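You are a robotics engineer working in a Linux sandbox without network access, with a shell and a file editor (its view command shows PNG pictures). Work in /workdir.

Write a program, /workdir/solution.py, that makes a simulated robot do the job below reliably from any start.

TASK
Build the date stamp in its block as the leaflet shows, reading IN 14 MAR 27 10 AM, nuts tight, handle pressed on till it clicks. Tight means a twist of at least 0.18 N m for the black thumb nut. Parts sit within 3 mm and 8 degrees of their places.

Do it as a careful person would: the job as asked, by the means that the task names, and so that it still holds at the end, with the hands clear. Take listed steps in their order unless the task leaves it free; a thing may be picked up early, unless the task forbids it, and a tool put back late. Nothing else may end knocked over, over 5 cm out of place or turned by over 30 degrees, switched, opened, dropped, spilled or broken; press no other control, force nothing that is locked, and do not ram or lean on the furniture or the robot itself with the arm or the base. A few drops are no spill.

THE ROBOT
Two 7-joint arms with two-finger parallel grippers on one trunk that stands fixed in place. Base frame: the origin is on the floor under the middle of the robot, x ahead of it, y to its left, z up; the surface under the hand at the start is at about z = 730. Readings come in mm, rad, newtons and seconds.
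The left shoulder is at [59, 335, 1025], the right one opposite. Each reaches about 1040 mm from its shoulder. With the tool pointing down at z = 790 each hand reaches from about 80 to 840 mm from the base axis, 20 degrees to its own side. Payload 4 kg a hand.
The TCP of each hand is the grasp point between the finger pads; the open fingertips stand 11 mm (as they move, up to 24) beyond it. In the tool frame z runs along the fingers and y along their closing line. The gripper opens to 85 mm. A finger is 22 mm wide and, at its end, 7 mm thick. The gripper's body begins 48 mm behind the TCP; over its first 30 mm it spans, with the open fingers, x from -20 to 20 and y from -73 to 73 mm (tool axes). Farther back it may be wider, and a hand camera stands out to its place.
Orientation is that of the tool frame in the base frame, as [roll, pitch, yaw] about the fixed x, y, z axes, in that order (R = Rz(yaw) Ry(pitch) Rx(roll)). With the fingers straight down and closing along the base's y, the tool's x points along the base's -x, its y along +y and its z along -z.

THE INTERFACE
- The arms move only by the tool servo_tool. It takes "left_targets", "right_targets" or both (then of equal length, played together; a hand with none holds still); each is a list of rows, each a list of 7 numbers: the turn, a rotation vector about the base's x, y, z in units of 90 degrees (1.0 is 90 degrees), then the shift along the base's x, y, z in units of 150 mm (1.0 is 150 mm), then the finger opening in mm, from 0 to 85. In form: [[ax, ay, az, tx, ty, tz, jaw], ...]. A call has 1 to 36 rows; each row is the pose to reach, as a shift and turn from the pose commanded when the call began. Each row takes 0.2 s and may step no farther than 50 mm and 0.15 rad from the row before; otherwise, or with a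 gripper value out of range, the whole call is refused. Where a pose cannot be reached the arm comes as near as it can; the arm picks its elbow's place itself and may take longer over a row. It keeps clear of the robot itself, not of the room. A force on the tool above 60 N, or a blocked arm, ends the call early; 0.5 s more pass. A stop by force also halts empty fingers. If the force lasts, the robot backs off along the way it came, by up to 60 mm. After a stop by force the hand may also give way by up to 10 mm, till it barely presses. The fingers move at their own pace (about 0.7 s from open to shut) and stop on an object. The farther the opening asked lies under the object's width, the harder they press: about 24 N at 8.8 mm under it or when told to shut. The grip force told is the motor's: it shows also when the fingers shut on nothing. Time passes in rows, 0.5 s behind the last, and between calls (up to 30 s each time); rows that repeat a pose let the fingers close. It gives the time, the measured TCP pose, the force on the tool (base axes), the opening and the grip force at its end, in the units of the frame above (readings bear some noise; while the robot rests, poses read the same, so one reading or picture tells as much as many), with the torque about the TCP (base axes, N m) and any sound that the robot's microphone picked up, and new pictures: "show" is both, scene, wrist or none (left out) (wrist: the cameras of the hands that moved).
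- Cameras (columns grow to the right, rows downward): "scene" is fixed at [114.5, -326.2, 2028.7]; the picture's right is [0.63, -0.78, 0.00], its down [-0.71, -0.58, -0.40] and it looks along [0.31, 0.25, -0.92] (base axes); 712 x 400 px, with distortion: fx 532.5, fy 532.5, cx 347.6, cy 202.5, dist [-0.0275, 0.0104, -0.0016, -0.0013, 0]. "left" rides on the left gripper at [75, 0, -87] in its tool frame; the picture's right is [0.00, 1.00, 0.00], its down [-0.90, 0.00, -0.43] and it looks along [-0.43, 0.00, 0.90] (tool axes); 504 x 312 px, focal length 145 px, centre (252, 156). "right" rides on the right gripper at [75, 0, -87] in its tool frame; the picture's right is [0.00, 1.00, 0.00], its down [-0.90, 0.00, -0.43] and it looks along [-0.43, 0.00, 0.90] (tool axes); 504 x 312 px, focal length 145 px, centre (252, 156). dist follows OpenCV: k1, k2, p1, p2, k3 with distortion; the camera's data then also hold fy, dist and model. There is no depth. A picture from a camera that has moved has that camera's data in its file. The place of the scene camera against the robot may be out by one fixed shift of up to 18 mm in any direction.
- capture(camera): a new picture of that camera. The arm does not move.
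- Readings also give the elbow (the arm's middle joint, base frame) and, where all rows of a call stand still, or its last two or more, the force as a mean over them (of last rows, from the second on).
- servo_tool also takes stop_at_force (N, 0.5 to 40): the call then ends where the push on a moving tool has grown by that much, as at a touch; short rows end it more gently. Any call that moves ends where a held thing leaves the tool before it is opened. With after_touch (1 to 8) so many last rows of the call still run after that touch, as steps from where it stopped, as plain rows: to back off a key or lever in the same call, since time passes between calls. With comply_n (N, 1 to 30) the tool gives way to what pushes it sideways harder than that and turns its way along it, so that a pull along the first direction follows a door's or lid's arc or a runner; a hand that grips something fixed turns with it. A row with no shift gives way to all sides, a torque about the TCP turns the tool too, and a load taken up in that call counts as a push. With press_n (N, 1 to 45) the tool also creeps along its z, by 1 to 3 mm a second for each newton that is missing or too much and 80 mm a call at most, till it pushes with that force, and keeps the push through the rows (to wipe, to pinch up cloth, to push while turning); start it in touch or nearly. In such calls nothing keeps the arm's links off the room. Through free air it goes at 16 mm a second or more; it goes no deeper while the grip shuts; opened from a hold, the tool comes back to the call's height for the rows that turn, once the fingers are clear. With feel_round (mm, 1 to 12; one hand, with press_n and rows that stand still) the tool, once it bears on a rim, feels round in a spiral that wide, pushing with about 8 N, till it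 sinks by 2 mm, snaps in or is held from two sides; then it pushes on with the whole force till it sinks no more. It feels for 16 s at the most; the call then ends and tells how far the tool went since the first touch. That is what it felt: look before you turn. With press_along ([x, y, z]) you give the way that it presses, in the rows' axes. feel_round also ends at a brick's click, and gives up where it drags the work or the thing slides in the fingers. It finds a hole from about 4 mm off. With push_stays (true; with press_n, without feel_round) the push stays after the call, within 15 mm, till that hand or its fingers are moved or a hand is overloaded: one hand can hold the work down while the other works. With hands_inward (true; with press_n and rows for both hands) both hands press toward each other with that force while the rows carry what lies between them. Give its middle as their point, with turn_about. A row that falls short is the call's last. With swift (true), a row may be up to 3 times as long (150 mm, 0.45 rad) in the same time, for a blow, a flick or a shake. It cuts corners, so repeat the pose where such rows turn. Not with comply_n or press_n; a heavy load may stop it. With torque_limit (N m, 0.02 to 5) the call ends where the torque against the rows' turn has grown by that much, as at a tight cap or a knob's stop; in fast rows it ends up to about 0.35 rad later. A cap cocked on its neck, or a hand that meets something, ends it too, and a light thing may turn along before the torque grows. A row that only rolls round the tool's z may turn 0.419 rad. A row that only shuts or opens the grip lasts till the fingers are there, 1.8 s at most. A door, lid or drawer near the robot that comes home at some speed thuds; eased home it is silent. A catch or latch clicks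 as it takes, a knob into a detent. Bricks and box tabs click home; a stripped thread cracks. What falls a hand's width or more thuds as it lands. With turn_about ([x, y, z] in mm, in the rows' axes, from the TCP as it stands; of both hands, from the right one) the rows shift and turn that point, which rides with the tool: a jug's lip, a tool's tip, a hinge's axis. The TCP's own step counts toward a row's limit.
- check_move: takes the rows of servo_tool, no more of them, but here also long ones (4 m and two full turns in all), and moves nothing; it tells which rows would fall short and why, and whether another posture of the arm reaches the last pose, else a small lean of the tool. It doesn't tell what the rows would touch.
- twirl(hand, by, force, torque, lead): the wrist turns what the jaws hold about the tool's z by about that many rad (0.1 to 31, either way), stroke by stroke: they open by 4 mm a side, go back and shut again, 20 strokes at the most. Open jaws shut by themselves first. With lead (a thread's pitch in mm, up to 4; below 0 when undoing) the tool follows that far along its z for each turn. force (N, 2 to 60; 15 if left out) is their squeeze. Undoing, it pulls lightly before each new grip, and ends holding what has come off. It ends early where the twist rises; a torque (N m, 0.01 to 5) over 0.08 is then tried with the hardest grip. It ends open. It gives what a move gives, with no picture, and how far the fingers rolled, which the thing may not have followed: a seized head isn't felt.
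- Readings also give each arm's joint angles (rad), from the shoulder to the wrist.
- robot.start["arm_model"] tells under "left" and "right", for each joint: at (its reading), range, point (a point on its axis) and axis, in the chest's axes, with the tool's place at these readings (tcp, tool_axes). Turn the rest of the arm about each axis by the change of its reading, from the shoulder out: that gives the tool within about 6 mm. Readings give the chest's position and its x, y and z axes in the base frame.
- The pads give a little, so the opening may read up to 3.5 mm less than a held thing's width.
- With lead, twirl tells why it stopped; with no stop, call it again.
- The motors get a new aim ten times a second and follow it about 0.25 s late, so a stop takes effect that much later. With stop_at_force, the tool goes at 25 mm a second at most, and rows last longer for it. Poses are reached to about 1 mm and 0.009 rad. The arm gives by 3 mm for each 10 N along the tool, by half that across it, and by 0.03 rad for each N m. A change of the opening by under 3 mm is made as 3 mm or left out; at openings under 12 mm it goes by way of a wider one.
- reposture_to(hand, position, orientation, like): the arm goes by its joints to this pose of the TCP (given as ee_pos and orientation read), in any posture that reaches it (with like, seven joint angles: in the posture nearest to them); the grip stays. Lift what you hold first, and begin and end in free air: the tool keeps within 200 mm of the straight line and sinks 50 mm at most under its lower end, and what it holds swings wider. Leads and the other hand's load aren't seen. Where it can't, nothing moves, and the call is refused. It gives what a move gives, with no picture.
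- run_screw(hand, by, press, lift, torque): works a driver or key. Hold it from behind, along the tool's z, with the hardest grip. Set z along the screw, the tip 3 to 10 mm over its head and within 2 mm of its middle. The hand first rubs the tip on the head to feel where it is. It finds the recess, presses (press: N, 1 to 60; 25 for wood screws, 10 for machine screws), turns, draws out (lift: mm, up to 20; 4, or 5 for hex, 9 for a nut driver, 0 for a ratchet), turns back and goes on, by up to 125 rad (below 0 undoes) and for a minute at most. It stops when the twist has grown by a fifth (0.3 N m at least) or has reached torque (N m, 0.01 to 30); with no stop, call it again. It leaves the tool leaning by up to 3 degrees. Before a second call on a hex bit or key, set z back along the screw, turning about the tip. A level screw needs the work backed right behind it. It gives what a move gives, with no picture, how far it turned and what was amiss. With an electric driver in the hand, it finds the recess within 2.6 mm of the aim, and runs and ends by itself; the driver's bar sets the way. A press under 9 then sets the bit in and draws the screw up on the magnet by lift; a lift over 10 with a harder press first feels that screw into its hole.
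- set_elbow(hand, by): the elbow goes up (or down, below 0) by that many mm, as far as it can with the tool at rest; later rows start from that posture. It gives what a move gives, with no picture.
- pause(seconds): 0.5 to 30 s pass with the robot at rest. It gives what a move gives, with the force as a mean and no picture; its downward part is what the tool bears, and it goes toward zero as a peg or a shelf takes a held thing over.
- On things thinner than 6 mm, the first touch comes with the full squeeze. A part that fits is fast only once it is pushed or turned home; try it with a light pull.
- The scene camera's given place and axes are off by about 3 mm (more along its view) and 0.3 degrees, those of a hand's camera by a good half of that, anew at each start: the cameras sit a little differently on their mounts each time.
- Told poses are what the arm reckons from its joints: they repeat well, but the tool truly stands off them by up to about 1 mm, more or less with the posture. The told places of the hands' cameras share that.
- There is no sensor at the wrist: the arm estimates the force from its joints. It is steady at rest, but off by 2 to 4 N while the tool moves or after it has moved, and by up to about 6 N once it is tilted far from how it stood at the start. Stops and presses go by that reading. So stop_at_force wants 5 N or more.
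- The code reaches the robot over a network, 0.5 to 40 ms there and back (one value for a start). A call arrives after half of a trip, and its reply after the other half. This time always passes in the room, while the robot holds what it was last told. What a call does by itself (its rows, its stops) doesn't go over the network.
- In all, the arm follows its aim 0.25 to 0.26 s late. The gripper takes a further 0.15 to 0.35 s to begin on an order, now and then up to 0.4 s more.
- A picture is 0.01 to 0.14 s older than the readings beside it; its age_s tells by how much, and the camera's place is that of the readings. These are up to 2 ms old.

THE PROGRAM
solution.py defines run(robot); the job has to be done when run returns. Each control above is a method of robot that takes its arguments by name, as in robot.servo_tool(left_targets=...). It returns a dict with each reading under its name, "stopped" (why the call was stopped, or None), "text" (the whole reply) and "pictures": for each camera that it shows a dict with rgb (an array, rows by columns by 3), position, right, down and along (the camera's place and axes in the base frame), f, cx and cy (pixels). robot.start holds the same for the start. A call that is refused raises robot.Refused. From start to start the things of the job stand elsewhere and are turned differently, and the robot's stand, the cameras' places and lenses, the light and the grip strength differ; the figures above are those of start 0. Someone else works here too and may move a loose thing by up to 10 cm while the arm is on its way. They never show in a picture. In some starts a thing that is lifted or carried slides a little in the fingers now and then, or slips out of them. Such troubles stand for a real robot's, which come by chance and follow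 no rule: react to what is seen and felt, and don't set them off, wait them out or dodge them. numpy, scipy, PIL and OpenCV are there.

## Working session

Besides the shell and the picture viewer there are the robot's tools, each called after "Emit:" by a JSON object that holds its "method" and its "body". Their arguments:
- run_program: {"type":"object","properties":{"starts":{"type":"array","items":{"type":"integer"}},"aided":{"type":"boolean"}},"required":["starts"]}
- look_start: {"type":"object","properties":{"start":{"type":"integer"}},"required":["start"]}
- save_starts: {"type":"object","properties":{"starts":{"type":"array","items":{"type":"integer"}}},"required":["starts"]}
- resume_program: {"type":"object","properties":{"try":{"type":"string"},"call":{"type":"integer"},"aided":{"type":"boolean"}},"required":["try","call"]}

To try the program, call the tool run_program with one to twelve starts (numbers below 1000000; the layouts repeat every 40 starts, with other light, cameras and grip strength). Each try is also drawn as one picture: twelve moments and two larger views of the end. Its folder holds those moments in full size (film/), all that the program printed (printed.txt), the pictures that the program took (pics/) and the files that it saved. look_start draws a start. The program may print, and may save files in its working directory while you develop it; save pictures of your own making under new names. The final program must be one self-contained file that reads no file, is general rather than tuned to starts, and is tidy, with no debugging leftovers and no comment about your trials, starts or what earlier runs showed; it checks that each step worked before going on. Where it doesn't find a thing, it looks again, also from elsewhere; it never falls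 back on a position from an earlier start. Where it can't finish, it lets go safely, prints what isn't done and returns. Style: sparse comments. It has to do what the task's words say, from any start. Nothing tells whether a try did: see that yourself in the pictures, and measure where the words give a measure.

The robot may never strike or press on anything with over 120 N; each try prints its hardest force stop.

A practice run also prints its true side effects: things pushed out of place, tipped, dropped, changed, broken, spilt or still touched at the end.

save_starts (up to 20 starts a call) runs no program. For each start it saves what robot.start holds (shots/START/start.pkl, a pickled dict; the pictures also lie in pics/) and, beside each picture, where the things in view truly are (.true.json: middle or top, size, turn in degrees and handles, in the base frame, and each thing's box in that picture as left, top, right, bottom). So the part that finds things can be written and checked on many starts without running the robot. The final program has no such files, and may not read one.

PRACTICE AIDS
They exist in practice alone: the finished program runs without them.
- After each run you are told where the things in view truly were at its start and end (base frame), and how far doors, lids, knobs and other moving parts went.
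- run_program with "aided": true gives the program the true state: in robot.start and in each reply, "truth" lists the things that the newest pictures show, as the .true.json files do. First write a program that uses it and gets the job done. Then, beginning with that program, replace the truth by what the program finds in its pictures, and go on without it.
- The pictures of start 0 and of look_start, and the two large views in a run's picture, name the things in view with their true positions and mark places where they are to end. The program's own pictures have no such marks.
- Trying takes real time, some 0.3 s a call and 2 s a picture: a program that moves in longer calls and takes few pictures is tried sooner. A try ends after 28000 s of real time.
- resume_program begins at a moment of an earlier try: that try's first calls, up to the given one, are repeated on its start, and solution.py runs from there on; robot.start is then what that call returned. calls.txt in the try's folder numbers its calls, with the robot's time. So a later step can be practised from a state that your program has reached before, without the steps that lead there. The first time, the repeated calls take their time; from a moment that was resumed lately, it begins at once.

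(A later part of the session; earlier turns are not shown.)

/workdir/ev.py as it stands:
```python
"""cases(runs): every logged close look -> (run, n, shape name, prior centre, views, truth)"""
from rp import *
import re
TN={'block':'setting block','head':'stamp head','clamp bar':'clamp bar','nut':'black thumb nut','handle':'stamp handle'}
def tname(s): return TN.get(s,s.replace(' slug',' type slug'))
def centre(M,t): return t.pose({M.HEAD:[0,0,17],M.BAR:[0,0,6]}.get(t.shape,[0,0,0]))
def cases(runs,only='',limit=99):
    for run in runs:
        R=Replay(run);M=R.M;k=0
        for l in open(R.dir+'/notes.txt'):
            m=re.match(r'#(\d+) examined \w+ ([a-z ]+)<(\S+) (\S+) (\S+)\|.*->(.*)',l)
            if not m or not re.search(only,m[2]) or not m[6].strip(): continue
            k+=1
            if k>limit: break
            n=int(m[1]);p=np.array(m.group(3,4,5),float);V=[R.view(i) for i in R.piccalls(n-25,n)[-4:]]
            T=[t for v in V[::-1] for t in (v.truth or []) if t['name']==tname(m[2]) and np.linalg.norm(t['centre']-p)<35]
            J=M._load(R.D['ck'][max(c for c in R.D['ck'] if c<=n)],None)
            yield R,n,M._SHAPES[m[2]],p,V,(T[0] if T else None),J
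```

```bash
cd /workdir && cat src/h_job.py src/b_shapes.py
```

```text
# ---------------------------------------------------------------- the job

TIGHT = 0.25


class Job(Bench):
    def __init__(self, robot):
        super().__init__(robot)
        self.block = self.head = self.trouble = None
        self.nuts = {}

    def retry(self, step):
        for _ in range(10):
            try:
                if self.trouble:
                    self.recover()
                    if isinstance(self.trouble, Moved):
                        self.find_stamp_again()
                self.trouble = None
                return step()
            except (Failed, ValueError) as trouble:
                self.trouble = self.trouble if isinstance(self.trouble, Moved) else trouble
                print(f"Trying again: {trouble}.")
        raise GiveUp("it kept going wrong")

    def look_around(self):
        for arm in (self.left, self.right):
            if arm.joints[1] < 0:
                self.unwind(arm)
        while self.surveys < 2 and self.missing():
            self.survey(self.missing())
            note("missing", *[shape.name for shape in self.missing()])

    def find_stamp_again(self):
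        old = self.block
        self.search(self.right, BLOCK, old.pose.p)
        self.block = self.choose(BLOCK)
        self.carry_along(self.block.pose @ old.pose.inv())
        self.ready_block()

    def carry_along(self, shift):
        for thing in self.built:
            thing.pose = shift @ thing.pose

    def reach_to_spare(self, block):
        return min(self.right.spare_reach(Pose(block([x, 0, 102]), tool_down(0))) for x in STUDS)

    def ready_block(self):
        for _ in range(6):
            old = self.choose(BLOCK)
            seen, views = self.examine(self.right, old)
            self.block = seen or self.choose(BLOCK)
            self.carry_along(self.block.pose @ old.pose.inv())
            if seen and (self.built or self.reach_to_spare(seen.pose) > 3):
                return self.renew_head(views) if self.built else None
            if seen:
                self.draw_block_nearer()
        raise Failed("the block is not within reach")

    def draw_block_nearer(self):
        arm, block = self.right, self.block.pose
        relief = Relief([thing for thing in self.things if thing is not self.block])
        sole, home = block(box_skin((-92, -52, -9), (92, 52, -9), 5)), unit(flat(arm.shoulder - block.p))
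        pulls = []
        for way in (spin(Z, a) @ home for a in range(-60, 61, 10)):
            length = next((d for d in range(5, 250, 5) if self.reach_to_spare(block.shifted(d * way)) > 18), 250)
            blocked = any(relief.room(sole + d * way, 4) < 0 for d in range(5, length + 16, 5))
            pulls.append((length + 300 * blocked, length * way))
        pull = min(pulls, key=lambda option: option[0])[1]
        spot = block([45 * block.R[:, 0] @ unit(pull), 0, 4])
        if not self.drag(arm, self.block, spot, pull + 20 * unit(pull), 18):
            raise GiveUp("the block is out of reach")

    def lower_onto(self, base, target, depth):
        """Brings the held part over its place on the base and lowers it; gives how high it stays."""
        arm, held = self.right, self.right.held
        hover = (target @ held.pose.inv()).shifted((depth + 6) * Z)
        self.travel(arm, hover)
        view = arm.picture()
        seen = fit_edges(held.shape, view.tool @ held.pose, [view], (2, 0.2, 0.7, 0.3, 3, 0.3), (5, 4, 3, 2, 1.5, 1.5),
                         held=True, axes=view.tool.R)
        stamp = [self.block] + self.built
        for part in (base, self.block):
            hiding = [thing for thing in stamp if thing is not part] + [seen]
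            check = fit_edges(part.shape, part.pose, [view], (2, 2, 0.01, 0.01, 0.01, 2), (4, 3, 2, 1.5), hiding, True)
            if check.score > 0:
                break
        note("hover", held.shape.name, view.tool.inv() @ seen.pose, held.pose, seen.score, part.pose.inv() @ check.pose, check.score)
        if check.score < 0.2 or apart(check, part) > 2.5:
            raise Moved("the stamp is not where it was seen")
        if seen.score > 0.45 and np.linalg.norm(seen.pose.p - view.tool(held.pose.p)) > 3.5:
            raise Failed(f"the {held.shape.name} has slid in the fingers")
        goal = target @ held.pose.inv()
        arm.line(goal.shifted((depth + 2) * Z))
        arm.settle(goal)
        trim = flat(arm.aim.p - goal.p)
        arm.lower(goal.shifted(trim - 1.5 * Z), 1.0)
        note("lowered", arm.pose.p - goal.p, arm.reply["right_contact_force"])
        if arm.pose.p[2] - goal.p[2] > 0.5 * depth:
            arm.play([arm.aim], press_n=6, feel_round=2.5)
            note("felt", arm.pose.p - goal.p, arm.reply["right_contact_force"], arm.reply["text"])
        return arm.pose.p[2] - goal.p[2]

    def install(self, shape, base, places, depth):
        arm, target = self.right, self.take(shape, [base.pose @ place for place in places])
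        part = Thing(shape, target, 1.0, True, arm.held.favour)
        try:
            if self.lower_onto(base, target, depth) > 0.6 * depth and shape is not HEAD:
                arm.line(arm.aim.shifted((depth + 8) * Z))
                raise Failed(f"the {shape.name} did not go in")
        except Slipped:
            if shape is NUT or np.linalg.norm(flat(arm.pose(arm.held.pose.p) - target.p)) > 5:
                raise
        return part

    def renew_head(self, views):
        seen = refine(HEAD, self.head.pose, views, True, [self.block] + self.built[1:], (3, 2, 1.5, 1.5))
        note("head", self.head.pose.inv() @ seen.pose, seen.score)
        if seen.score < 0.25:
            raise Moved("the stamp is not where it was seen")
        self.carry_along(seen.pose @ self.head.pose.inv())

    def confirm(self, part, point):
        """Looks at the stamp, checks the part that was fitted last and renews the head's pose."""
        views = self.look(self.right, point, heading(self.block.pose.R[:, 0]))
        others = [thing for thing in [self.block] + self.built if thing is not part]
        near, far = (refine(part.shape, part.pose, views, False, others, reaches)
                     for reaches in ((1.5, 1.5, 1.5), (4, 3, 2, 1.5, 1.5)))
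        seen = far if far.score > near.score + 0.1 else near
        turned_right, margin = seen, 0
        if part.shape.slug:
            turned_right, margin, part.favour = read_slug(seen, views, slot_of(part.shape))
        note("confirm", part.shape.name, part.pose.inv() @ seen.pose, seen.score, turned_right is seen, margin, part.favour)
        if (seen.score < 0.33 and margin < 0.2) or apart(seen, part) > 3 or angle(seen.pose.R[:, 2], Z) > 7:
            raise Failed(f"the {part.shape.name} does not sit in its place")
        if part.favour < -0.03 or (turned_right is not seen and margin > 0.06):
            raise Failed(f"the {part.shape.name} does not read as it should")
        self.built.append(part)
        self.head = self.built[0]
        self.renew_head(views)

    def fit_head(self):
        head = self.install(HEAD, self.block, [Pose(12 * Z)], 6)
        self.let_go(self.right, head, 10)
        self.confirm(head, head.pose([SLOTS[0].x, 0, 8]))

    def fit_slug(self, slot):
        slug = self.install(SLUGS[slot.colour], self.head, [Pose([slot.x, 0, 7])], 13)
        self.let_go(self.right, slug, 8)
        self.confirm(slug, self.head.pose([slot.x + 17 if slot is not SLOTS[-1] else 0, 0, 10]))

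    def fit_bar(self):
        bar = self.install(BAR, self.head, [Pose(26 * Z, spin(Z, a)) for a in (0, 180)], 20)
        self.let_go(self.right, bar, 10)
        self.confirm(bar, self.head.pose([0, 0, 25]))

    def start_nut(self, x):
        arm = self.right
        nut = self.install(NUT, self.head, [Pose([x, 0, 42], spin(Z, a)) for a in (0, 120, 240)], 6)
        arm.held = None
        self.things.append(nut)
        for _ in range(2):
            arm.call("twirl", by=12.5, force=15, lead=1.0)
            note("twirl", arm.pose.p, arm.reply["text"])
        nut.pose = nut.pose.shifted(-4 * Z)
        arm.grip(arm.width + 8)
        arm.withdraw(25 * Z)
        self.confirm(nut, nut.pose.p)
        self.nuts[x] = nut

    def tighten(self, x):
        arm, nut = self.right, self.nuts[x]
        tool = Pose(nut.pose.p + (fingertip(26) - 4) * Z, tool_down(heading(nut.pose.p - arm.shoulder) - 135))
        self.travel(arm, tool.shifted(20 * Z), 40)
        if arm.lower(tool, 3.0) > 2.5:
            raise Moved("the fingers met something beside the nut")
        arm.settle(tool)
        for _ in range(6):
            stopped = arm.call("twirl", by=20, force=15, torque=TIGHT, lead=1.0)["stopped"] or ""
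            note("twirl", arm.pose.p - tool.p, arm.reply["text"])
            twist = re.search(r"about ([\d.]+) N m", stopped)
            if "torque" in stopped or (stopped and not twist):
                break
        if "torque" not in stopped and not (twist and float(twist[1]) > 0.205):
            raise Moved("the nut did not come tight")
        nut.pose = self.head.pose @ Pose([x, 0, 36])
        arm.grip(arm.width + 8)
        arm.withdraw(25 * Z)

    def fit_handle(self):
        arm = self.right
        arm.sounds = ""
        handle = self.install(HANDLE, self.head, [Pose(67 * Z, spin(Z, a)) for a in (0, 120, 240)], 9)
        self.let_go(arm, handle, 14)
        tool = Pose(handle.pose([0, 0, 35 + fingertip(0)]), arm.aim.R)
        self.travel(arm, tool.shifted(10 * Z), 0)
        above = arm.lower(tool.shifted(-6 * Z), 1.0)
        note("touch", above, arm.reply["right_contact_force"], arm.sounds)
        if not 1 < above < 11:
            raise Failed("the handle does not stand on its peg")
        for push in (25, 35, 45):
            arm.play([arm.aim] * 12, press_n=push)
            note("press", arm.pose.p - tool.p, arm.reply["right_contact_force"], arm.sounds)
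            if "snap" in arm.sounds:
                break
        arm.withdraw(25 * Z)
        if "snap" not in arm.sounds:
            raise Failed("the handle did not click")
        self.built.append(handle)

    def steps(self):
        yield "a look at the table", self.look_around
        yield "the block", self.ready_block
        yield "the head", self.fit_head
        for slot in SLOTS:
            yield f"the slug {slot.text}", functools.partial(self.fit_slug, slot)
        yield "the clamp bar", self.fit_bar
        for side, x in zip(("left", "right"), STUDS):
            yield f"the {side} nut", functools.partial(self.start_nut, x)
        for side, x in zip(("left", "right"), STUDS):
            yield f"tightening the {side} nut", functools.partial(self.tighten, x)
        yield "the handle", self.fit_handle

    def clear_hands(self):
        for arm in (self.left, self.right):
            with contextlib.suppress(Failed, ValueError):
                if arm.held:
                    self.recover()
            with contextlib.suppress(Failed, ValueError):
                self.park(arm)


def run(robot):
    job = Job(robot)
    steps = dict(job.steps())
    try:
        for name in list(steps):
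            job.retry(steps[name])
            del steps[name]
            print(f"Done: {name}.")
    except Exception as trouble:
        print(f"Gave up ({trouble}). Not done: {', '.join(steps)}.")
    job.clear_hands()


# ---------------------------------------------------------------- models of the things

class Shape:
    """Edge samples for fitting, boxes for hiding and surface points for keeping clear."""

    def __init__(self, name, colour=None, spacing=2.5):
        self.name, self.colour, self.spacing, self.slug = name, colour, spacing, name.endswith("slug")
        self.edges, self.boxes, self.skin, self.hollows = np.zeros((0, 13)), [], np.zeros((0, 3)), []

    def edge(self, a, b, face, other, sharp=True, trim=1.0):
        a, b = np.array(a, float), np.array(b, float)
        length = np.linalg.norm(b - a)
        count = max(1, round((length - 2 * trim) / self.spacing))
        along = trim + (np.arange(count) + 0.5) / count * (length - 2 * trim)
        rows = [np.r_[a + unit(b - a) * s, unit(b - a), face, other, sharp] for s in along]
        self.edges = np.vstack([self.edges, rows])
        return self

    def box(self, low, high, outlined=True):
        low, high = np.array(low, float), np.array(high, float)
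        self.boxes.append((low, high))
        self.skin = np.vstack([self.skin, box_skin(low, high, 2.0)])
        for k in range(3 if outlined else 0):
            i, j = (k + 1) % 3, (k + 2) % 3
            for si, sj in itertools.product((-1, 1), repeat=2):
                a = np.where((si * AXES[i] + sj * AXES[j]) > 0, high, low)
                self.edge(a, np.where(AXES[k] > 0, high, a), si * AXES[i], sj * AXES[j])
        return self

    def outline(self, corners):
        """A line on a top or bottom face, such as the rim of a hole."""
        face = Z * np.sign(corners[0][2])
        for a, b in zip(corners, np.roll(corners, -1, axis=0)):
            self.edge(a, b, face, face, trim=1.0 if np.linalg.norm(np.subtract(a, b)) > 8 else 0.0)
        return self

    def window(self, x0, x1, y0, y1, z):
        return self.outline([(x0, y0, z), (x1, y0, z), (x1, y1, z), (x0, y1, z)])

    def pocket(self, x0, x1, y0, y1, floor, z):
        self.hollows.append((np.array([x0, y0, floor]), np.array([x1, y1, z])))
        return self.window(x0, x1, y0, y1, z)

    def hole(self, x, radius, z):
        return self.outline([(x + radius * np.cos(a), radius * np.sin(a), z) for a in np.arange(8) * np.pi / 4])

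    def lathe(self, profile, x=0.0, sides=24):
        """A round body from its (radius, z) profile, bottom to top."""
        profile = np.array(profile, float)
        slopes = [(0, -1)] + [unit(np.array([dz, -dr])) for dr, dz in np.diff(profile, axis=0)] + [(0, 1)]
        for k in range(sides):
            here, mid, before, after = (spin(Z, (k + d) * 360 / sides) @ X for d in (0, 0.5, -0.5, 1))
            for i, (r, z) in enumerate(profile):
                below, above = (n[0] * mid + n[1] * Z for n in slopes[i:i + 2])
                self.edge(x * X + r * here + z * Z, x * X + r * after + z * Z, below, above, below @ above < 0.5, 0)
                if i + 1 < len(profile):
                    (r1, z1), n = profile[i + 1], slopes[i + 1]
                    self.edge(x * X + r * here + z * Z, x * X + r1 * here + z1 * Z,
                              above, n[0] * before + n[1] * Z, False, 0)
        heights = np.linspace(profile[0, 1], profile[-1, 1], int(np.ptp(profile[:, 1]) / 2) + 1)
        for z in heights:
            r = np.interp(z, profile[:, 1], profile[:, 0])
            for radius in np.arange(r, 0, -2.0) if z in heights[[0, -1]] else [r]:
                a = np.linspace(0, 2 * np.pi, int(3 * radius) + 4)
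                ring = np.c_[x + radius * np.cos(a), radius * np.sin(a), np.full(len(a), z)]
                self.skin = np.vstack([self.skin, ring])
        r = 0.8 * profile[:, 0].min()
        self.boxes.append((np.array([x - r, -r, profile[0, 1]]), np.array([x + r, r, profile[-1, 1]])))
        return self


def box_skin(low, high, step):
    ticks = [np.linspace(a, b, int(np.ceil((b - a) / step)) + 1) for a, b in zip(low, high)]
    faces = [np.meshgrid(*[t[[0, -1]] if i == k else t for i, t in enumerate(ticks)]) for k in range(3)]
    return np.vstack([np.stack(face, -1).reshape(-1, 3) for face in faces])


@dataclass(eq=False)
class Thing:
    shape: Shape
    pose: Pose
    score: float = 0.0
    level: bool = False
    favour: float = 0.0

    @property
    def upright(self):
        return self.level and self.pose.R[2, 2] > 0.99

    def contains(self, points):
        """Which of the points lie well inside the main body."""
        local, (low, high) = self.pose.inv()(points), self.shape.boxes[0]
        inside = ((local > low + 1) & (local < high - 1)).all(-1)
        for low, high in self.shape.hollows:
            inside &= ~((local > low - 1) & (local < high + 1)).all(-1)
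        return inside


@dataclass
class Slot:
    colour: str
    text: str
    other_text: str
    width: float
    x: float


SLOTS = [Slot("red", "IN", "", 12, -44.9), Slot("white", "14", "15", 14, -28.7),
         Slot("yellow", "MAR", "MAY", 20, -8.6), Slot("blue", "27", "", 14, 11.6),
         Slot("green", "10", "11", 12, 27.7), Slot("orange", "AM", "PM", 14, 43.9)]
STUDS = (-61.5, 61.5)

# Origins lie in the middle of the main body; z is up in the finished stamp, -y is the label side.
SLUGS = {s.colour: Shape(f"{s.colour} slug", s.colour, 2.0)
         .box((-s.width / 2, -8, -12), (s.width / 2, 8, 15))
         .box((1.5 - s.width / 2, -6.5, -15), (s.width / 2 - 1.5, 6.5, -12), False) for s in SLOTS}
BLOCK = (Shape("block", "slate", 5).box((-92, -52, -10), (92, 52, 10))
         .pocket(-71, 71, -18, 18, 4, 10).window(-76, 76, -47.5, -29, 10))
HEAD = Shape("head", "brass", 3).box((-70, -17, -8), (70, 17, 8))
PLATE, PEG = Shape("plate").box((-70, -12, -4), (70, 12, 4)), Shape("peg").box((-3, -3, 4), (3, 3, 16))
BAR = Shape("clamp bar", "steel", 3).box(*PLATE.boxes[0]).box(*PEG.boxes[0], False)
for slot in SLOTS:
    HEAD.pocket(slot.x - slot.width / 2 - 0.55, slot.x + slot.width / 2 + 0.55, -8.6, 8.6, -8, 8)
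for stud in STUDS:
    HEAD.box((stud - 3, -3, 8), (stud + 3, 3, 42), False)
    BAR.hole(stud, 3.3, 4)
NUT = (Shape("nut", "black").lathe([(13, -3), (13, 6)]).box((-4.6, -4.6, -6), (4.6, 4.6, -3), False)
       .hole(0, 3.2, 6).hole(0, 3.2, -6))
HANDLE = Shape("handle", "wood", 4).lathe(
    [(12.5, -34), (12.5, -18), (10.5, -12), (9.5, -2), (12, 6), (16.5, 14), (17, 24), (14, 31), (8, 35)])
CASE = (Shape("type case", "brown", 8).box((-100, -65, -4), (100, 65, 4))
        .box((-88, 18, 4), (88, 46, 15), False).box((-88, -46, 4), (88, -18, 15), False))
TRAY = (Shape("board", "brown", 8).box((-100, -95, -4), (100, 95, 4))
        .box((31, -15, 4), (39, 85, 12)).box((-39, -15, 4), (-31, 85, 12)))
LEAFLET = Shape("leaflet").box((-214, 0, 0), (214, 4, 310), False)
LEAFLET.boxes = [(np.array([-214, -8, -10]), np.array([214, 120, 310]))]

LENS = Pose([75, 0, -87.8], [[0, -0.9026, -0.4305], [1, 0, 0], [0, -0.4305, 0.9026]])
FINGER_LINES = [((8.2, 44.5, 10.3), (8.2, 48, 10.3)), ((6, 42.6, 10.2), (-8, 42.6, 10.2)),
                ((-10.8, 42.6, 7), (-10.8, 42.6, -23)), ((7.1, 55.7, -1), (7.1, 55.7, -18))]
FINGERS = Shape("open fingers", spacing=1.0)
for ends, side in itertools.product(FINGER_LINES, (1, -1)):
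    a, b = np.array(ends) * [1, side, 1] - LENS.p
    FINGERS.edge(a, b, -unit(a), -unit(a), trim=0)


def fingertip(opening):
    """How far the fingertips stand beyond the TCP."""
    return np.sqrt(57.15 ** 2 - ((opening - 12.5) / 2) ** 2) - 33.05


def hand_boxes(shut, opened):
    """The space that the hand takes between two openings; the two pads come first."""
    tip, back, inner, outer = fingertip(shut), fingertip(opened), shut / 2, opened / 2
    finger = [((-11, inner, back - 37), (11, outer + 7, tip)),
              ((-11, outer, back - 37), (11, outer + 11, back - 12)),
              ((-14, inner + 2, back - 60), (14, outer + 20, back - 30)),
              ((-20, 0.75 * inner, -80), (20, max(outer + 31, 62), back - 52))]
    boxes = []
    for (x0, y0, z0), (x1, y1, z1) in finger:
        boxes += [((x0, y0, z0), (x1, y1, z1)), ((x0, -y1, z0), (x1, -y0, z1))]
    return [(np.array(low, float), np.array(high, float)) for low, high in boxes]


@functools.cache
def hand_skin(shut, opened):
    """Surface points of the pads, and of the rest of the hand with camera and wrist."""
    boxes = hand_boxes(shut, opened)
    bulk = [((-38, -40, -160), (38, 40, -78)), ((30, -23, -125), (96, 23, -78)), ((-48, -48, -300), (48, 48, -160))]
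    return (np.vstack([box_skin(*box, 4.0) for box in boxes[:4]]),
            np.vstack([box_skin(*box, 9.0) for box in boxes[4:] + bulk]))
```

```bash
cd /workdir && cat src/g_hands.py; cat t_survey.py
```

```text
# ---------------------------------------------------------------- looking, taking and putting down

COUNTS = {BLOCK: 1, CASE: 1, TRAY: 1, HEAD: 1, BAR: 1, HANDLE: 1, NUT: 2,
          **{SLUGS[slot.colour]: 2 if slot.other_text else 1 for slot in SLOTS}}
PLAIN_POSTURE = [0.0, 0.25, 0.0, 1.53, 0.0, 1.37, 2.64]
SURVEYS = [((570, 750), 0, 865), ((500, 690), -65, 880), ((350, 490), 30, 880), ((640, 760), 65, 895)]


def slot_of(shape):
    return next(slot for slot in SLOTS if slot.colour == shape.colour)


def apart(a, b):
    return np.linalg.norm(a.pose.p - b.pose.p)


class Bench:
    """The two arms and what is known of the table."""

    def __init__(self, robot):
        self.left, self.right = Arm(robot, "left"), Arm(robot, "right")
        self.things, self.built, self.parked, self.failed_grasps = [], [], set(), []
        self.surveys, self.picked, self.doubted = 0, None, None

    def of(self, shape):
        return [thing for thing in self.things if thing.shape is shape and thing not in self.built]

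    def outline(self, arm, jaw):
        points = list(hand_skin(*sorted(4 * round(w / 4) for w in (arm.width, arm.width if arm.held else jaw))))
        return np.vstack(points + ([arm.held.pose(arm.held.shape.skin)] if arm.held else []))

    def plan_travel(self, arm, goal, jaw):
        """A route over everything to a pose, with the room it leaves the joints."""
        relief = Relief(self.things, TABLE + 45 if self.missing() else TABLE)
        points, start = self.outline(arm, jaw), arm.aim
        middle = unit(flat(start.p + goal.p - 2 * arm.shoulder)) * 520 + arm.shoulder
        first, last = start.upright(), goal.upright()
        detours = [[], [first], [last], [Pose(middle, first.R), Pose(middle, last.R)]]
        plans = []
        for detour in detours:
            height = min(start.p[2], goal.p[2])
            for _ in range(4):
                ends = [pose.at_height(max(height, pose.p[2])) for pose in (start, goal)]
                goals = [pose.at_height(height + 20) for pose in detour] + ends[1:]
                lack = 10 - min(relief.room(pose(points), 14) for pose in ends[:1] + arm.route(goals, ends[0])[0])
                if lack < 0.5:
                    break
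                height = max(height + lack, min(end.p[2] for end in ends) + lack)
            goals = [ends[0]] * int(height > start.p[2]) + goals + [goal] * int(height > goal.p[2])
            poses, _, room = arm.route(goals)
            plans.append((room, poses))
            if arm.passable(room):
                break
        return max(plans, key=lambda plan: plan[0])

    def travel(self, arm, goal, jaw=85):
        """Moves over everything to a pose, with the other arm out of the way."""
        if goal.p[2] < 940:
            self.park(self.left if arm is self.right else self.right)
        self.parked.discard(arm)
        room, poses = self.plan_travel(arm, goal, jaw)
        if room < 0:
            self.unwind(arm)
            room, poses = self.plan_travel(arm, goal, jaw)
        if room < 0:
            raise Failed(f"the {arm.name} arm has no way to get there")
        rising = len(list(itertools.takewhile(lambda pose: np.linalg.norm(flat(pose.p - arm.aim.p)) < 0.01
                                              and np.allclose(pose.R, arm.aim.R), poses)))
        if not arm.held and abs(jaw - arm.width) > 5 and 0 < rising < len(poses):
            arm.move(poses[:rising])
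            poses = poses[rising:]
        arm.move(poses, None if arm.held else jaw)

    def park(self, arm):
        if arm not in self.parked:
            self.travel(arm, Pose([370, arm.side * 480, 950], tool_down(arm.side * 70)))
            self.parked.add(arm)

    def unwind(self, arm):
        """High above the table, takes the arm to its plain posture."""
        note('unwind')
        arm.line(arm.within_reach(arm.aim.at_height(max(890, arm.aim.p[2]))))
        arm.line(Pose([470, arm.side * 330, 1000], arm.aim.R))
        for x, y, z in itertools.product((470, 600, 400), (330, 480, 180), (1060, 1160)):
            with contextlib.suppress(Failed):
                if arm.pose.p[2] > 940 and arm.pose.p[0] < 600:
                    arm.call("reposture_to", position=[x, arm.side * y, z], like=PLAIN_POSTURE,
                             orientation=[np.pi, 0, np.pi + arm.side * 0.5])
                    return

    def photograph(self, arm, poses):
        """Pictures from those of the poses that the arm can take, turned a little where need be."""
        if arm.room(arm.joints) < 0:
            self.unwind(arm)
        views = []
        for pose in poses:
            for turn in (0, 25, -25):
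                goal = arm.within_reach(Pose(pose.p, spin(Z, arm.side * turn) @ pose.R))
                if self.plan_travel(arm, goal, 85)[0] > 0:
                    self.travel(arm, goal)
                    views.append(arm.picture())
                    break
        if len(views) < 2:
            self.unwind(arm)
            raise Failed(f"the {arm.name} arm cannot look there")
        return views

    def missing(self):
        known = self.things + [arm.held for arm in (self.left, self.right) if arm.held]
        return [shape for shape in COUNTS if sum(thing.shape is shape for thing in known) < COUNTS[shape]]

    def survey(self, shapes):
        """Looks over the table for these shapes; each further survey looks from other places."""
        (near, far), aside, height = SURVEYS[self.surveys % len(SURVEYS)]
        views = []
        for arm, lanes in ((self.left, (340, 210, 80, -50)), (self.right, (-180, -310, -440, -570))):
            spots = np.array([(near, y, 0) for y in lanes] + [(far, y, 0) for y in lanes[::-1]]) + [0, aside, height]
            own = self.photograph(arm, [
                Pose(spot, tool_down(heading(spot - arm.shoulder) / 2 + arm.side * 25)) for spot in spots])
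            arm.lens = calibrated_lens(own)
            for view in own:
                view.camera = view.tool @ arm.lens
            views += own
        self.surveys += 1
        if not self.of(LEAFLET):
            self.things += find_leaflet(views)
        self.scan(views, shapes, np.array([(near + far) / 2 - 40, aside - 100]), np.array([280, 590]), self.surveys > 1)
        for thing in self.things:
            if thing.shape.slug and thing.shape in shapes and thing.upright and not thing.favour:
                thing.favour = 0.1 * read_slug(thing, views, slot_of(thing.shape))[2]

    def plausible(self, thing):
        """Whether a find fits well enough, rests on something and is not inside another thing."""
        shape, lifted = thing.shape, replace(thing, pose=thing.pose.shifted(2 * Z))
        large = [t for t in self.things if t.shape is shape or not t.shape.slug or t in self.built]
        ground = Relief([t for t in self.things if t.shape is not LEAFLET])
        return (thing.score > (0.25 if shape in (BLOCK, CASE, TRAY) else 0.38)
                and ground.room(thing.pose(shape.skin), 4) < 22
                and all(min(overlap(thing, t), overlap(lifted, t)) < 0.08 for t in large))

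    def scan(self, views, shapes, centre, span, tall=False):
        """Replaces what is known of these shapes around a centre by what the views show."""
        for shape in shapes:
            old = [t for t in self.of(shape) if (np.abs(t.pose.p[:2] - centre[:2]) < span - 5).all()
                   and sum(view.sees(t.pose.p[None])[0] for view in views) > 1]
            self.things = [thing for thing in self.things if thing not in old]
            room = COUNTS[shape] - sum(thing.shape is shape for thing in self.built)
            hiding = [t for t in self.things if t.shape in (CASE, BLOCK, LEAFLET) or t in self.built]
            low, high = centre[:2] - span, centre[:2] + span
            found = find(shape, views, low, high, COUNTS[shape], hiding, tall, old) if room else []
            for thing in found:
                if self.plausible(thing):
                    thing.favour = next((t.favour for t in old if apart(t, thing) < 10), 0.0)
                    self.things.append(thing)
            surplus = sorted(self.of(shape), key=lambda thing: (thing in found, merit(thing)))[::-1][room:]
            self.things = [thing for thing in self.things if thing not in surplus]

    def look(self, arm, point, yaw, height=0.0, spread=0.0):
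        """Pictures of a point from four sides."""
        if angle(arm.aim.R[:, 2], -Z) > 30:
            self.travel(arm, arm.within_reach(Pose([point[0], point[1], 890], arm.aim.upright().R)))
        relief, points, poses = Relief(self.things), np.vstack(hand_skin(84, 84)), []
        outward = heading(point - arm.shoulder)
        for turn in sorted((arm.side * (yaw + 90 * k - outward) - 5) % 360 + 5 for k in range(4)):
            R = tool_down(outward + arm.side * min(turn, 315))
            for back in (0, 20, 45, 75, 110):
                spot = point + spread * R[:, 0] - back * X
                pose = arm.within_reach(Pose(spot, R).at_height(max(point[2] + 38, TABLE + 52) + height))
                lift = max(0, 11 - relief.room(pose(points), 16))
                if lift < 45:
                    break
            poses.append(arm.within_reach(pose.shifted(lift * Z)))
        if len(arm.route(poses[-1:])[0]) < len(arm.route(poses[:1])[0]):
            poses.reverse()
        return self.photograph(arm, poses)

    def examine(self, arm, thing):
        """Looks closely at a thing; gives it as now seen, or None if it is no longer there."""
        shape, point = thing.shape, thing.pose.p
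        side = thing.pose.R[:, 0] if abs(thing.pose.R[2, 2]) > 0.7 else thing.pose.R[:, 2]
        long = shape in (HEAD, BAR, BLOCK)
        views = self.look(arm, point, heading(side) + 45 * long, 15 * long)
        for neighbour in [t for t in self.things if t.shape not in (shape, BLOCK, CASE, TRAY, LEAFLET, HEAD, BAR)]:
            if neighbour not in self.built and apart(neighbour, thing) < 60:
                for seen in find(neighbour.shape, views, neighbour.pose.p - 45, neighbour.pose.p + 45)[:1]:
                    if seen.score > 0.5 and apart(seen, neighbour) < 15:
                        neighbour.pose, neighbour.level = seen.pose, seen.level
        self.scan(views, [shape], point, 135 if long else 70 if shape is HANDLE else 45, point[2] > TABLE + 28)
        note("examined", arm.name, thing, "->", *[t for t in self.of(shape) if apart(t, thing) < 60])
        for seen in self.of(shape):
            if seen is not thing and apart(seen, thing) < 25:
                return seen, views
        self.search(arm, shape, point)
        return None, views

    def search(self, arm, shape, point):
        views = self.look(arm, np.array([point[0], point[1], TABLE]), 20, 70, 25)
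        self.scan(views, [shape], point, 200 if shape in (HEAD, BAR, BLOCK) else 150, True)

    def choose(self, shape):
        """The loose thing of this shape that is most likely the wanted one."""
        for _ in range(5):
            things = [thing for thing in self.of(shape) if thing.favour > -0.025]
            if things:
                return max(things, key=lambda thing: thing.favour + 0.001 * thing.score)
            self.survey([shape])
        raise GiveUp(f"the {shape.name} was not found")

    def first_feasible(self, arm, grasps, onward=lambda grasp: []):
        def cost(grasp):
            return grasp.cost + 6 * sum(
                np.linalg.norm(grasp.tool.p - tool.p) < 12 and abs(grasp.tool.R[:, 1] @ tool.R[:, 1]) > 0.95
                for tool in self.failed_grasps)
        for grasp in sorted(grasps, key=cost)[:25]:
            if arm.can_visit([grasp.tool.shifted(25 * Z), grasp.tool] + onward(grasp)):
                return grasp
        return None

    def pick(self, arm, thing, grasp):
        room = Relief(self.things).room(grasp.tool(np.vstack(hand_skin(84, 84))), 14)
        self.travel(arm, arm.within_reach(grasp.tool.shifted(max(20, 10 - room) * Z)))
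        others = [t for t in self.things if t is not thing and apart(t, thing) < 130]
        check = fit_edges(thing.shape, thing.pose, [arm.picture()], (2, 2, 0.5, 1, 1, 2), (3, 2, 1.5), others)
        steady = self.doubted and apart(self.doubted, thing) < 3
        if not steady and (check.score < 0.25 or apart(check, thing) > 3):
            self.doubted = thing
            raise Failed(f"the {thing.shape.name} is not where it was seen")
        self.failed_grasps.append(grasp.tool)
        arm.grip(grasp.opening)
        arm.move(arm.route([grasp.tool.at_height(arm.aim.p[2])])[0])
        if arm.lower(grasp.tool, 3.0) > 2.5:
            raise Failed(f"the fingers met something beside the {thing.shape.name}")
        arm.grip(0)
        if abs(arm.width - grasp.width + 0.5) > 3.5:
            raise Failed(f"the grip on the {thing.shape.name} reads {arm.width:.0f} mm")
        self.things.remove(thing)
        self.picked = thing
        arm.held = replace(thing, pose=centred(thing.shape, arm.pose.inv() @ thing.pose))
        note("gripped", arm.name, arm.held, grasp.cost, grasp.width, arm.width, arm.pose.inv() @ grasp.tool)
        arm.move(arm.route([arm.aim.shifted(25 * Z)])[0])

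    def place_for(self, arm):
        held, near = arm.held, (arm.pose.p + [430, -60, TABLE]) / 2
        for pose in free_places(arm, held.shape, held.pose, self.things, near):
            tool = pose @ held.pose.inv()
            if arm.can_visit([tool.shifted(40 * Z), tool], 12):
                return pose
        return None

    def set_down(self, arm):
        """Puts the held thing on bare table, as upright as may be, or else back where it was."""
        held, pose = arm.held, self.place_for(arm)
        if not pose:
            self.unwind(arm)
            pose = self.place_for(arm)
        if pose:
            self.failed_grasps.clear()
        pose = pose or self.picked.pose
        tool = pose @ held.pose.inv()
        self.travel(arm, tool.shifted(15 * Z))
        arm.lower(tool.shifted(-3 * Z), 1.5)
        self.let_go(arm, Thing(held.shape, pose, 1.0, True, held.favour))

    def let_go(self, arm, thing, gap=18):
        arm.held = None
        self.things.append(thing)
        arm.grip(arm.width + gap)
        arm.withdraw(-35 * arm.aim.R[:, 2])

    def drag(self, arm, thing, spot, pull, push):
        """Sets the shut fingertips on a spot of a thing and draws them along; tells whether there was a way."""
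        relief, hand = Relief([t for t in self.things if t is not thing]), np.vstack(hand_skin(0, 0))
        for lean, turn in itertools.product((0, 8, 16, 24), range(0, 360, 90)):
            R = tool_down(heading(thing.pose.R[:, 0]) + turn, lean)
            tool = Pose(spot - fingertip(0) * R[:, 2] + 11 * np.sin(np.radians(lean)) * Z, R)
            clear = all(relief.room(tool(hand) + share * pull) > 0 for share in np.linspace(0, 1, 9))
            if clear and arm.can_visit([tool.shifted(25 * Z), tool, tool.shifted(pull)], 10):
                self.travel(arm, tool.shifted(25 * Z), 0)
                if arm.lower(tool.shifted(-2 * Z), 1.5) > 6:
                    raise Failed(f"the fingers missed their spot on the {thing.shape.name}")
                arm.line(arm.aim.shifted(pull), step=3.0, press_n=push, press_along=[0, 0, -1])
                thing.pose = thing.pose.shifted(flat(arm.pose.p - tool.p))
                note("dragged", arm.name, thing, pull)
                arm.withdraw(30 * Z)
                return True
        return False

    def slide_free(self, arm, thing):
        skin = thing.pose(thing.shape.skin)
        top = skin[skin[:, 2] > skin[:, 2].max() - 1].mean(0)
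        pulls = itertools.islice(slides(arm, thing, self.things), 6)
        return any(self.drag(arm, thing, top, pull, 7) for pull in pulls)

    def take(self, shape, targets):
        """Ends with the thing upright in the right hand; gives the one of the target poses that suits."""
        shunned = None
        for _ in range(10):
            thing = self.choose(shape)
            near = self.right.spare_reach(Pose(thing.pose.p + 55 * Z, tool_down(0))) > 0
            arm = self.right if thing.pose.p[1] < -20 or (near and thing.upright) else self.left
            if arm is shunned:
                arm = self.left if arm is self.right else self.right
            thing, views = self.examine(arm, thing)
            if not thing:
                continue
            sure = True
            if shape.slug and thing.upright:
                turned_right, margin, thing.favour = read_slug(thing, views, slot_of(shape))
                thing.pose, sure = turned_right.pose, margin > 0.06
                if thing is not self.choose(shape):
                    continue
            if arm is self.right and thing.upright and sure:
                for target in targets:
                    def onward(grasp):
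                        return [(target @ thing.pose.inv() @ grasp.tool).shifted(up * Z) for up in (25, 0)]
                    grasp = self.first_feasible(arm, fitting_grasps(thing, self.things), onward)
                    if grasp:
                        self.pick(arm, thing, grasp)
                        self.failed_grasps.clear()
                        return target
            grasp = self.first_feasible(arm, loose_grasps(arm, thing, self.things))
            if grasp:
                self.pick(arm, thing, grasp)
                self.set_down(arm)
            shunned = None if grasp or (shunned and self.slide_free(arm, thing)) else arm
        raise Failed(f"the {shape.name} could not be taken")

    def recover(self):
        """After a mishap: puts down what is still held, and notes where a lost thing fell."""
        for arm in (self.left, self.right):
            if arm in self.parked:
                continue
            if arm.held and arm.width < SHUT:
                fallen = Pose(arm.pose.p).at_height(TABLE + 10)
                shape, arm.held = arm.held.shape, None
                arm.line(arm.aim.shifted(15 * Z))
                self.search(arm, shape, fallen.p)
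            elif arm.held:
                arm.withdraw(25 * Z)
                self.set_down(arm)
            else:
                arm.grip(max(arm.jaw, min(85, arm.width + 8)))
                arm.withdraw(25 * Z)
            if arm.room(arm.joints) < 3:
                self.unwind(arm)
"""first survey of runs against the truth"""
from ev import *
def first(run):
    R=Replay(run);M=R.M;M.VERBOSE=False;M.RESUME=None
    class Rb: start=R.start;Refused=Exception
    J=M.Job(Rb);ns=R.piccalls(1,80)[:16];views=[];T={}
    for arm in (J.left,J.right):
        own=[]
        for n in ns:
            q=R.entry(n)[2]
            if arm.name not in q['pictures']: continue
            arm.read(q);v=M.View(q['pictures'][arm.name],arm.pose,M.LENS,arm.width,arm.table_tint);own.append(v)
            if arm.table_tint is None: arm.table_tint=v.table_tint
            for t in q.get('truth') or []: T[t['name'],tuple(t['centre'])]=t
        arm.own=own
    J.photograph=lambda arm,poses:arm.own
    J.survey(J.missing());return R,M,J,J.left.own+J.right.own,list(T.values())
if __name__=='__main__':
  for run in sys.argv[1:]:
    run=os.path.basename(run)
    if not os.path.exists('runs/'+run+'/log.pkl'): continue
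    try: R,M,J,V,T=first(run)
    except Exception as e: print(run,'ERR',repr(e)[:80]);continue
    s=[];nm=lambda t:{'board':'stamp board','type case':'type case'}.get(t.shape.name) or tname(t.shape.name)
    for t in J.things:
        if t.shape is M.LEAFLET: continue
        d=min([np.linalg.norm((centre(M,t)-x['centre'])[:2 if t.shape in(M.CASE,M.TRAY) else 3]) for x in T if x['name']==nm(t)]+[999])
        if d>8: s.append('JUNK %s %s s%.2f d%d'%(t.shape.name,t.pose.p.round(),t.score,d))
        if t.shape is M.TRAY and t.pose.R[1,0]>0: s.append('board flipped')
    for x in T:
        if any(w in x['name'] for w in('slug','stamp','nut','clamp','block','case')) and not any(nm(t)==x['name'] and np.linalg.norm(centre(M,t)-x['centre'])<15 for t in J.things): s.append('miss %s %s'%(x['name'],x['centre']))
    print(run,'; '.join(s),'' if J.of(M.LEAFLET) else 'NO LEAFLET',flush=True)
```

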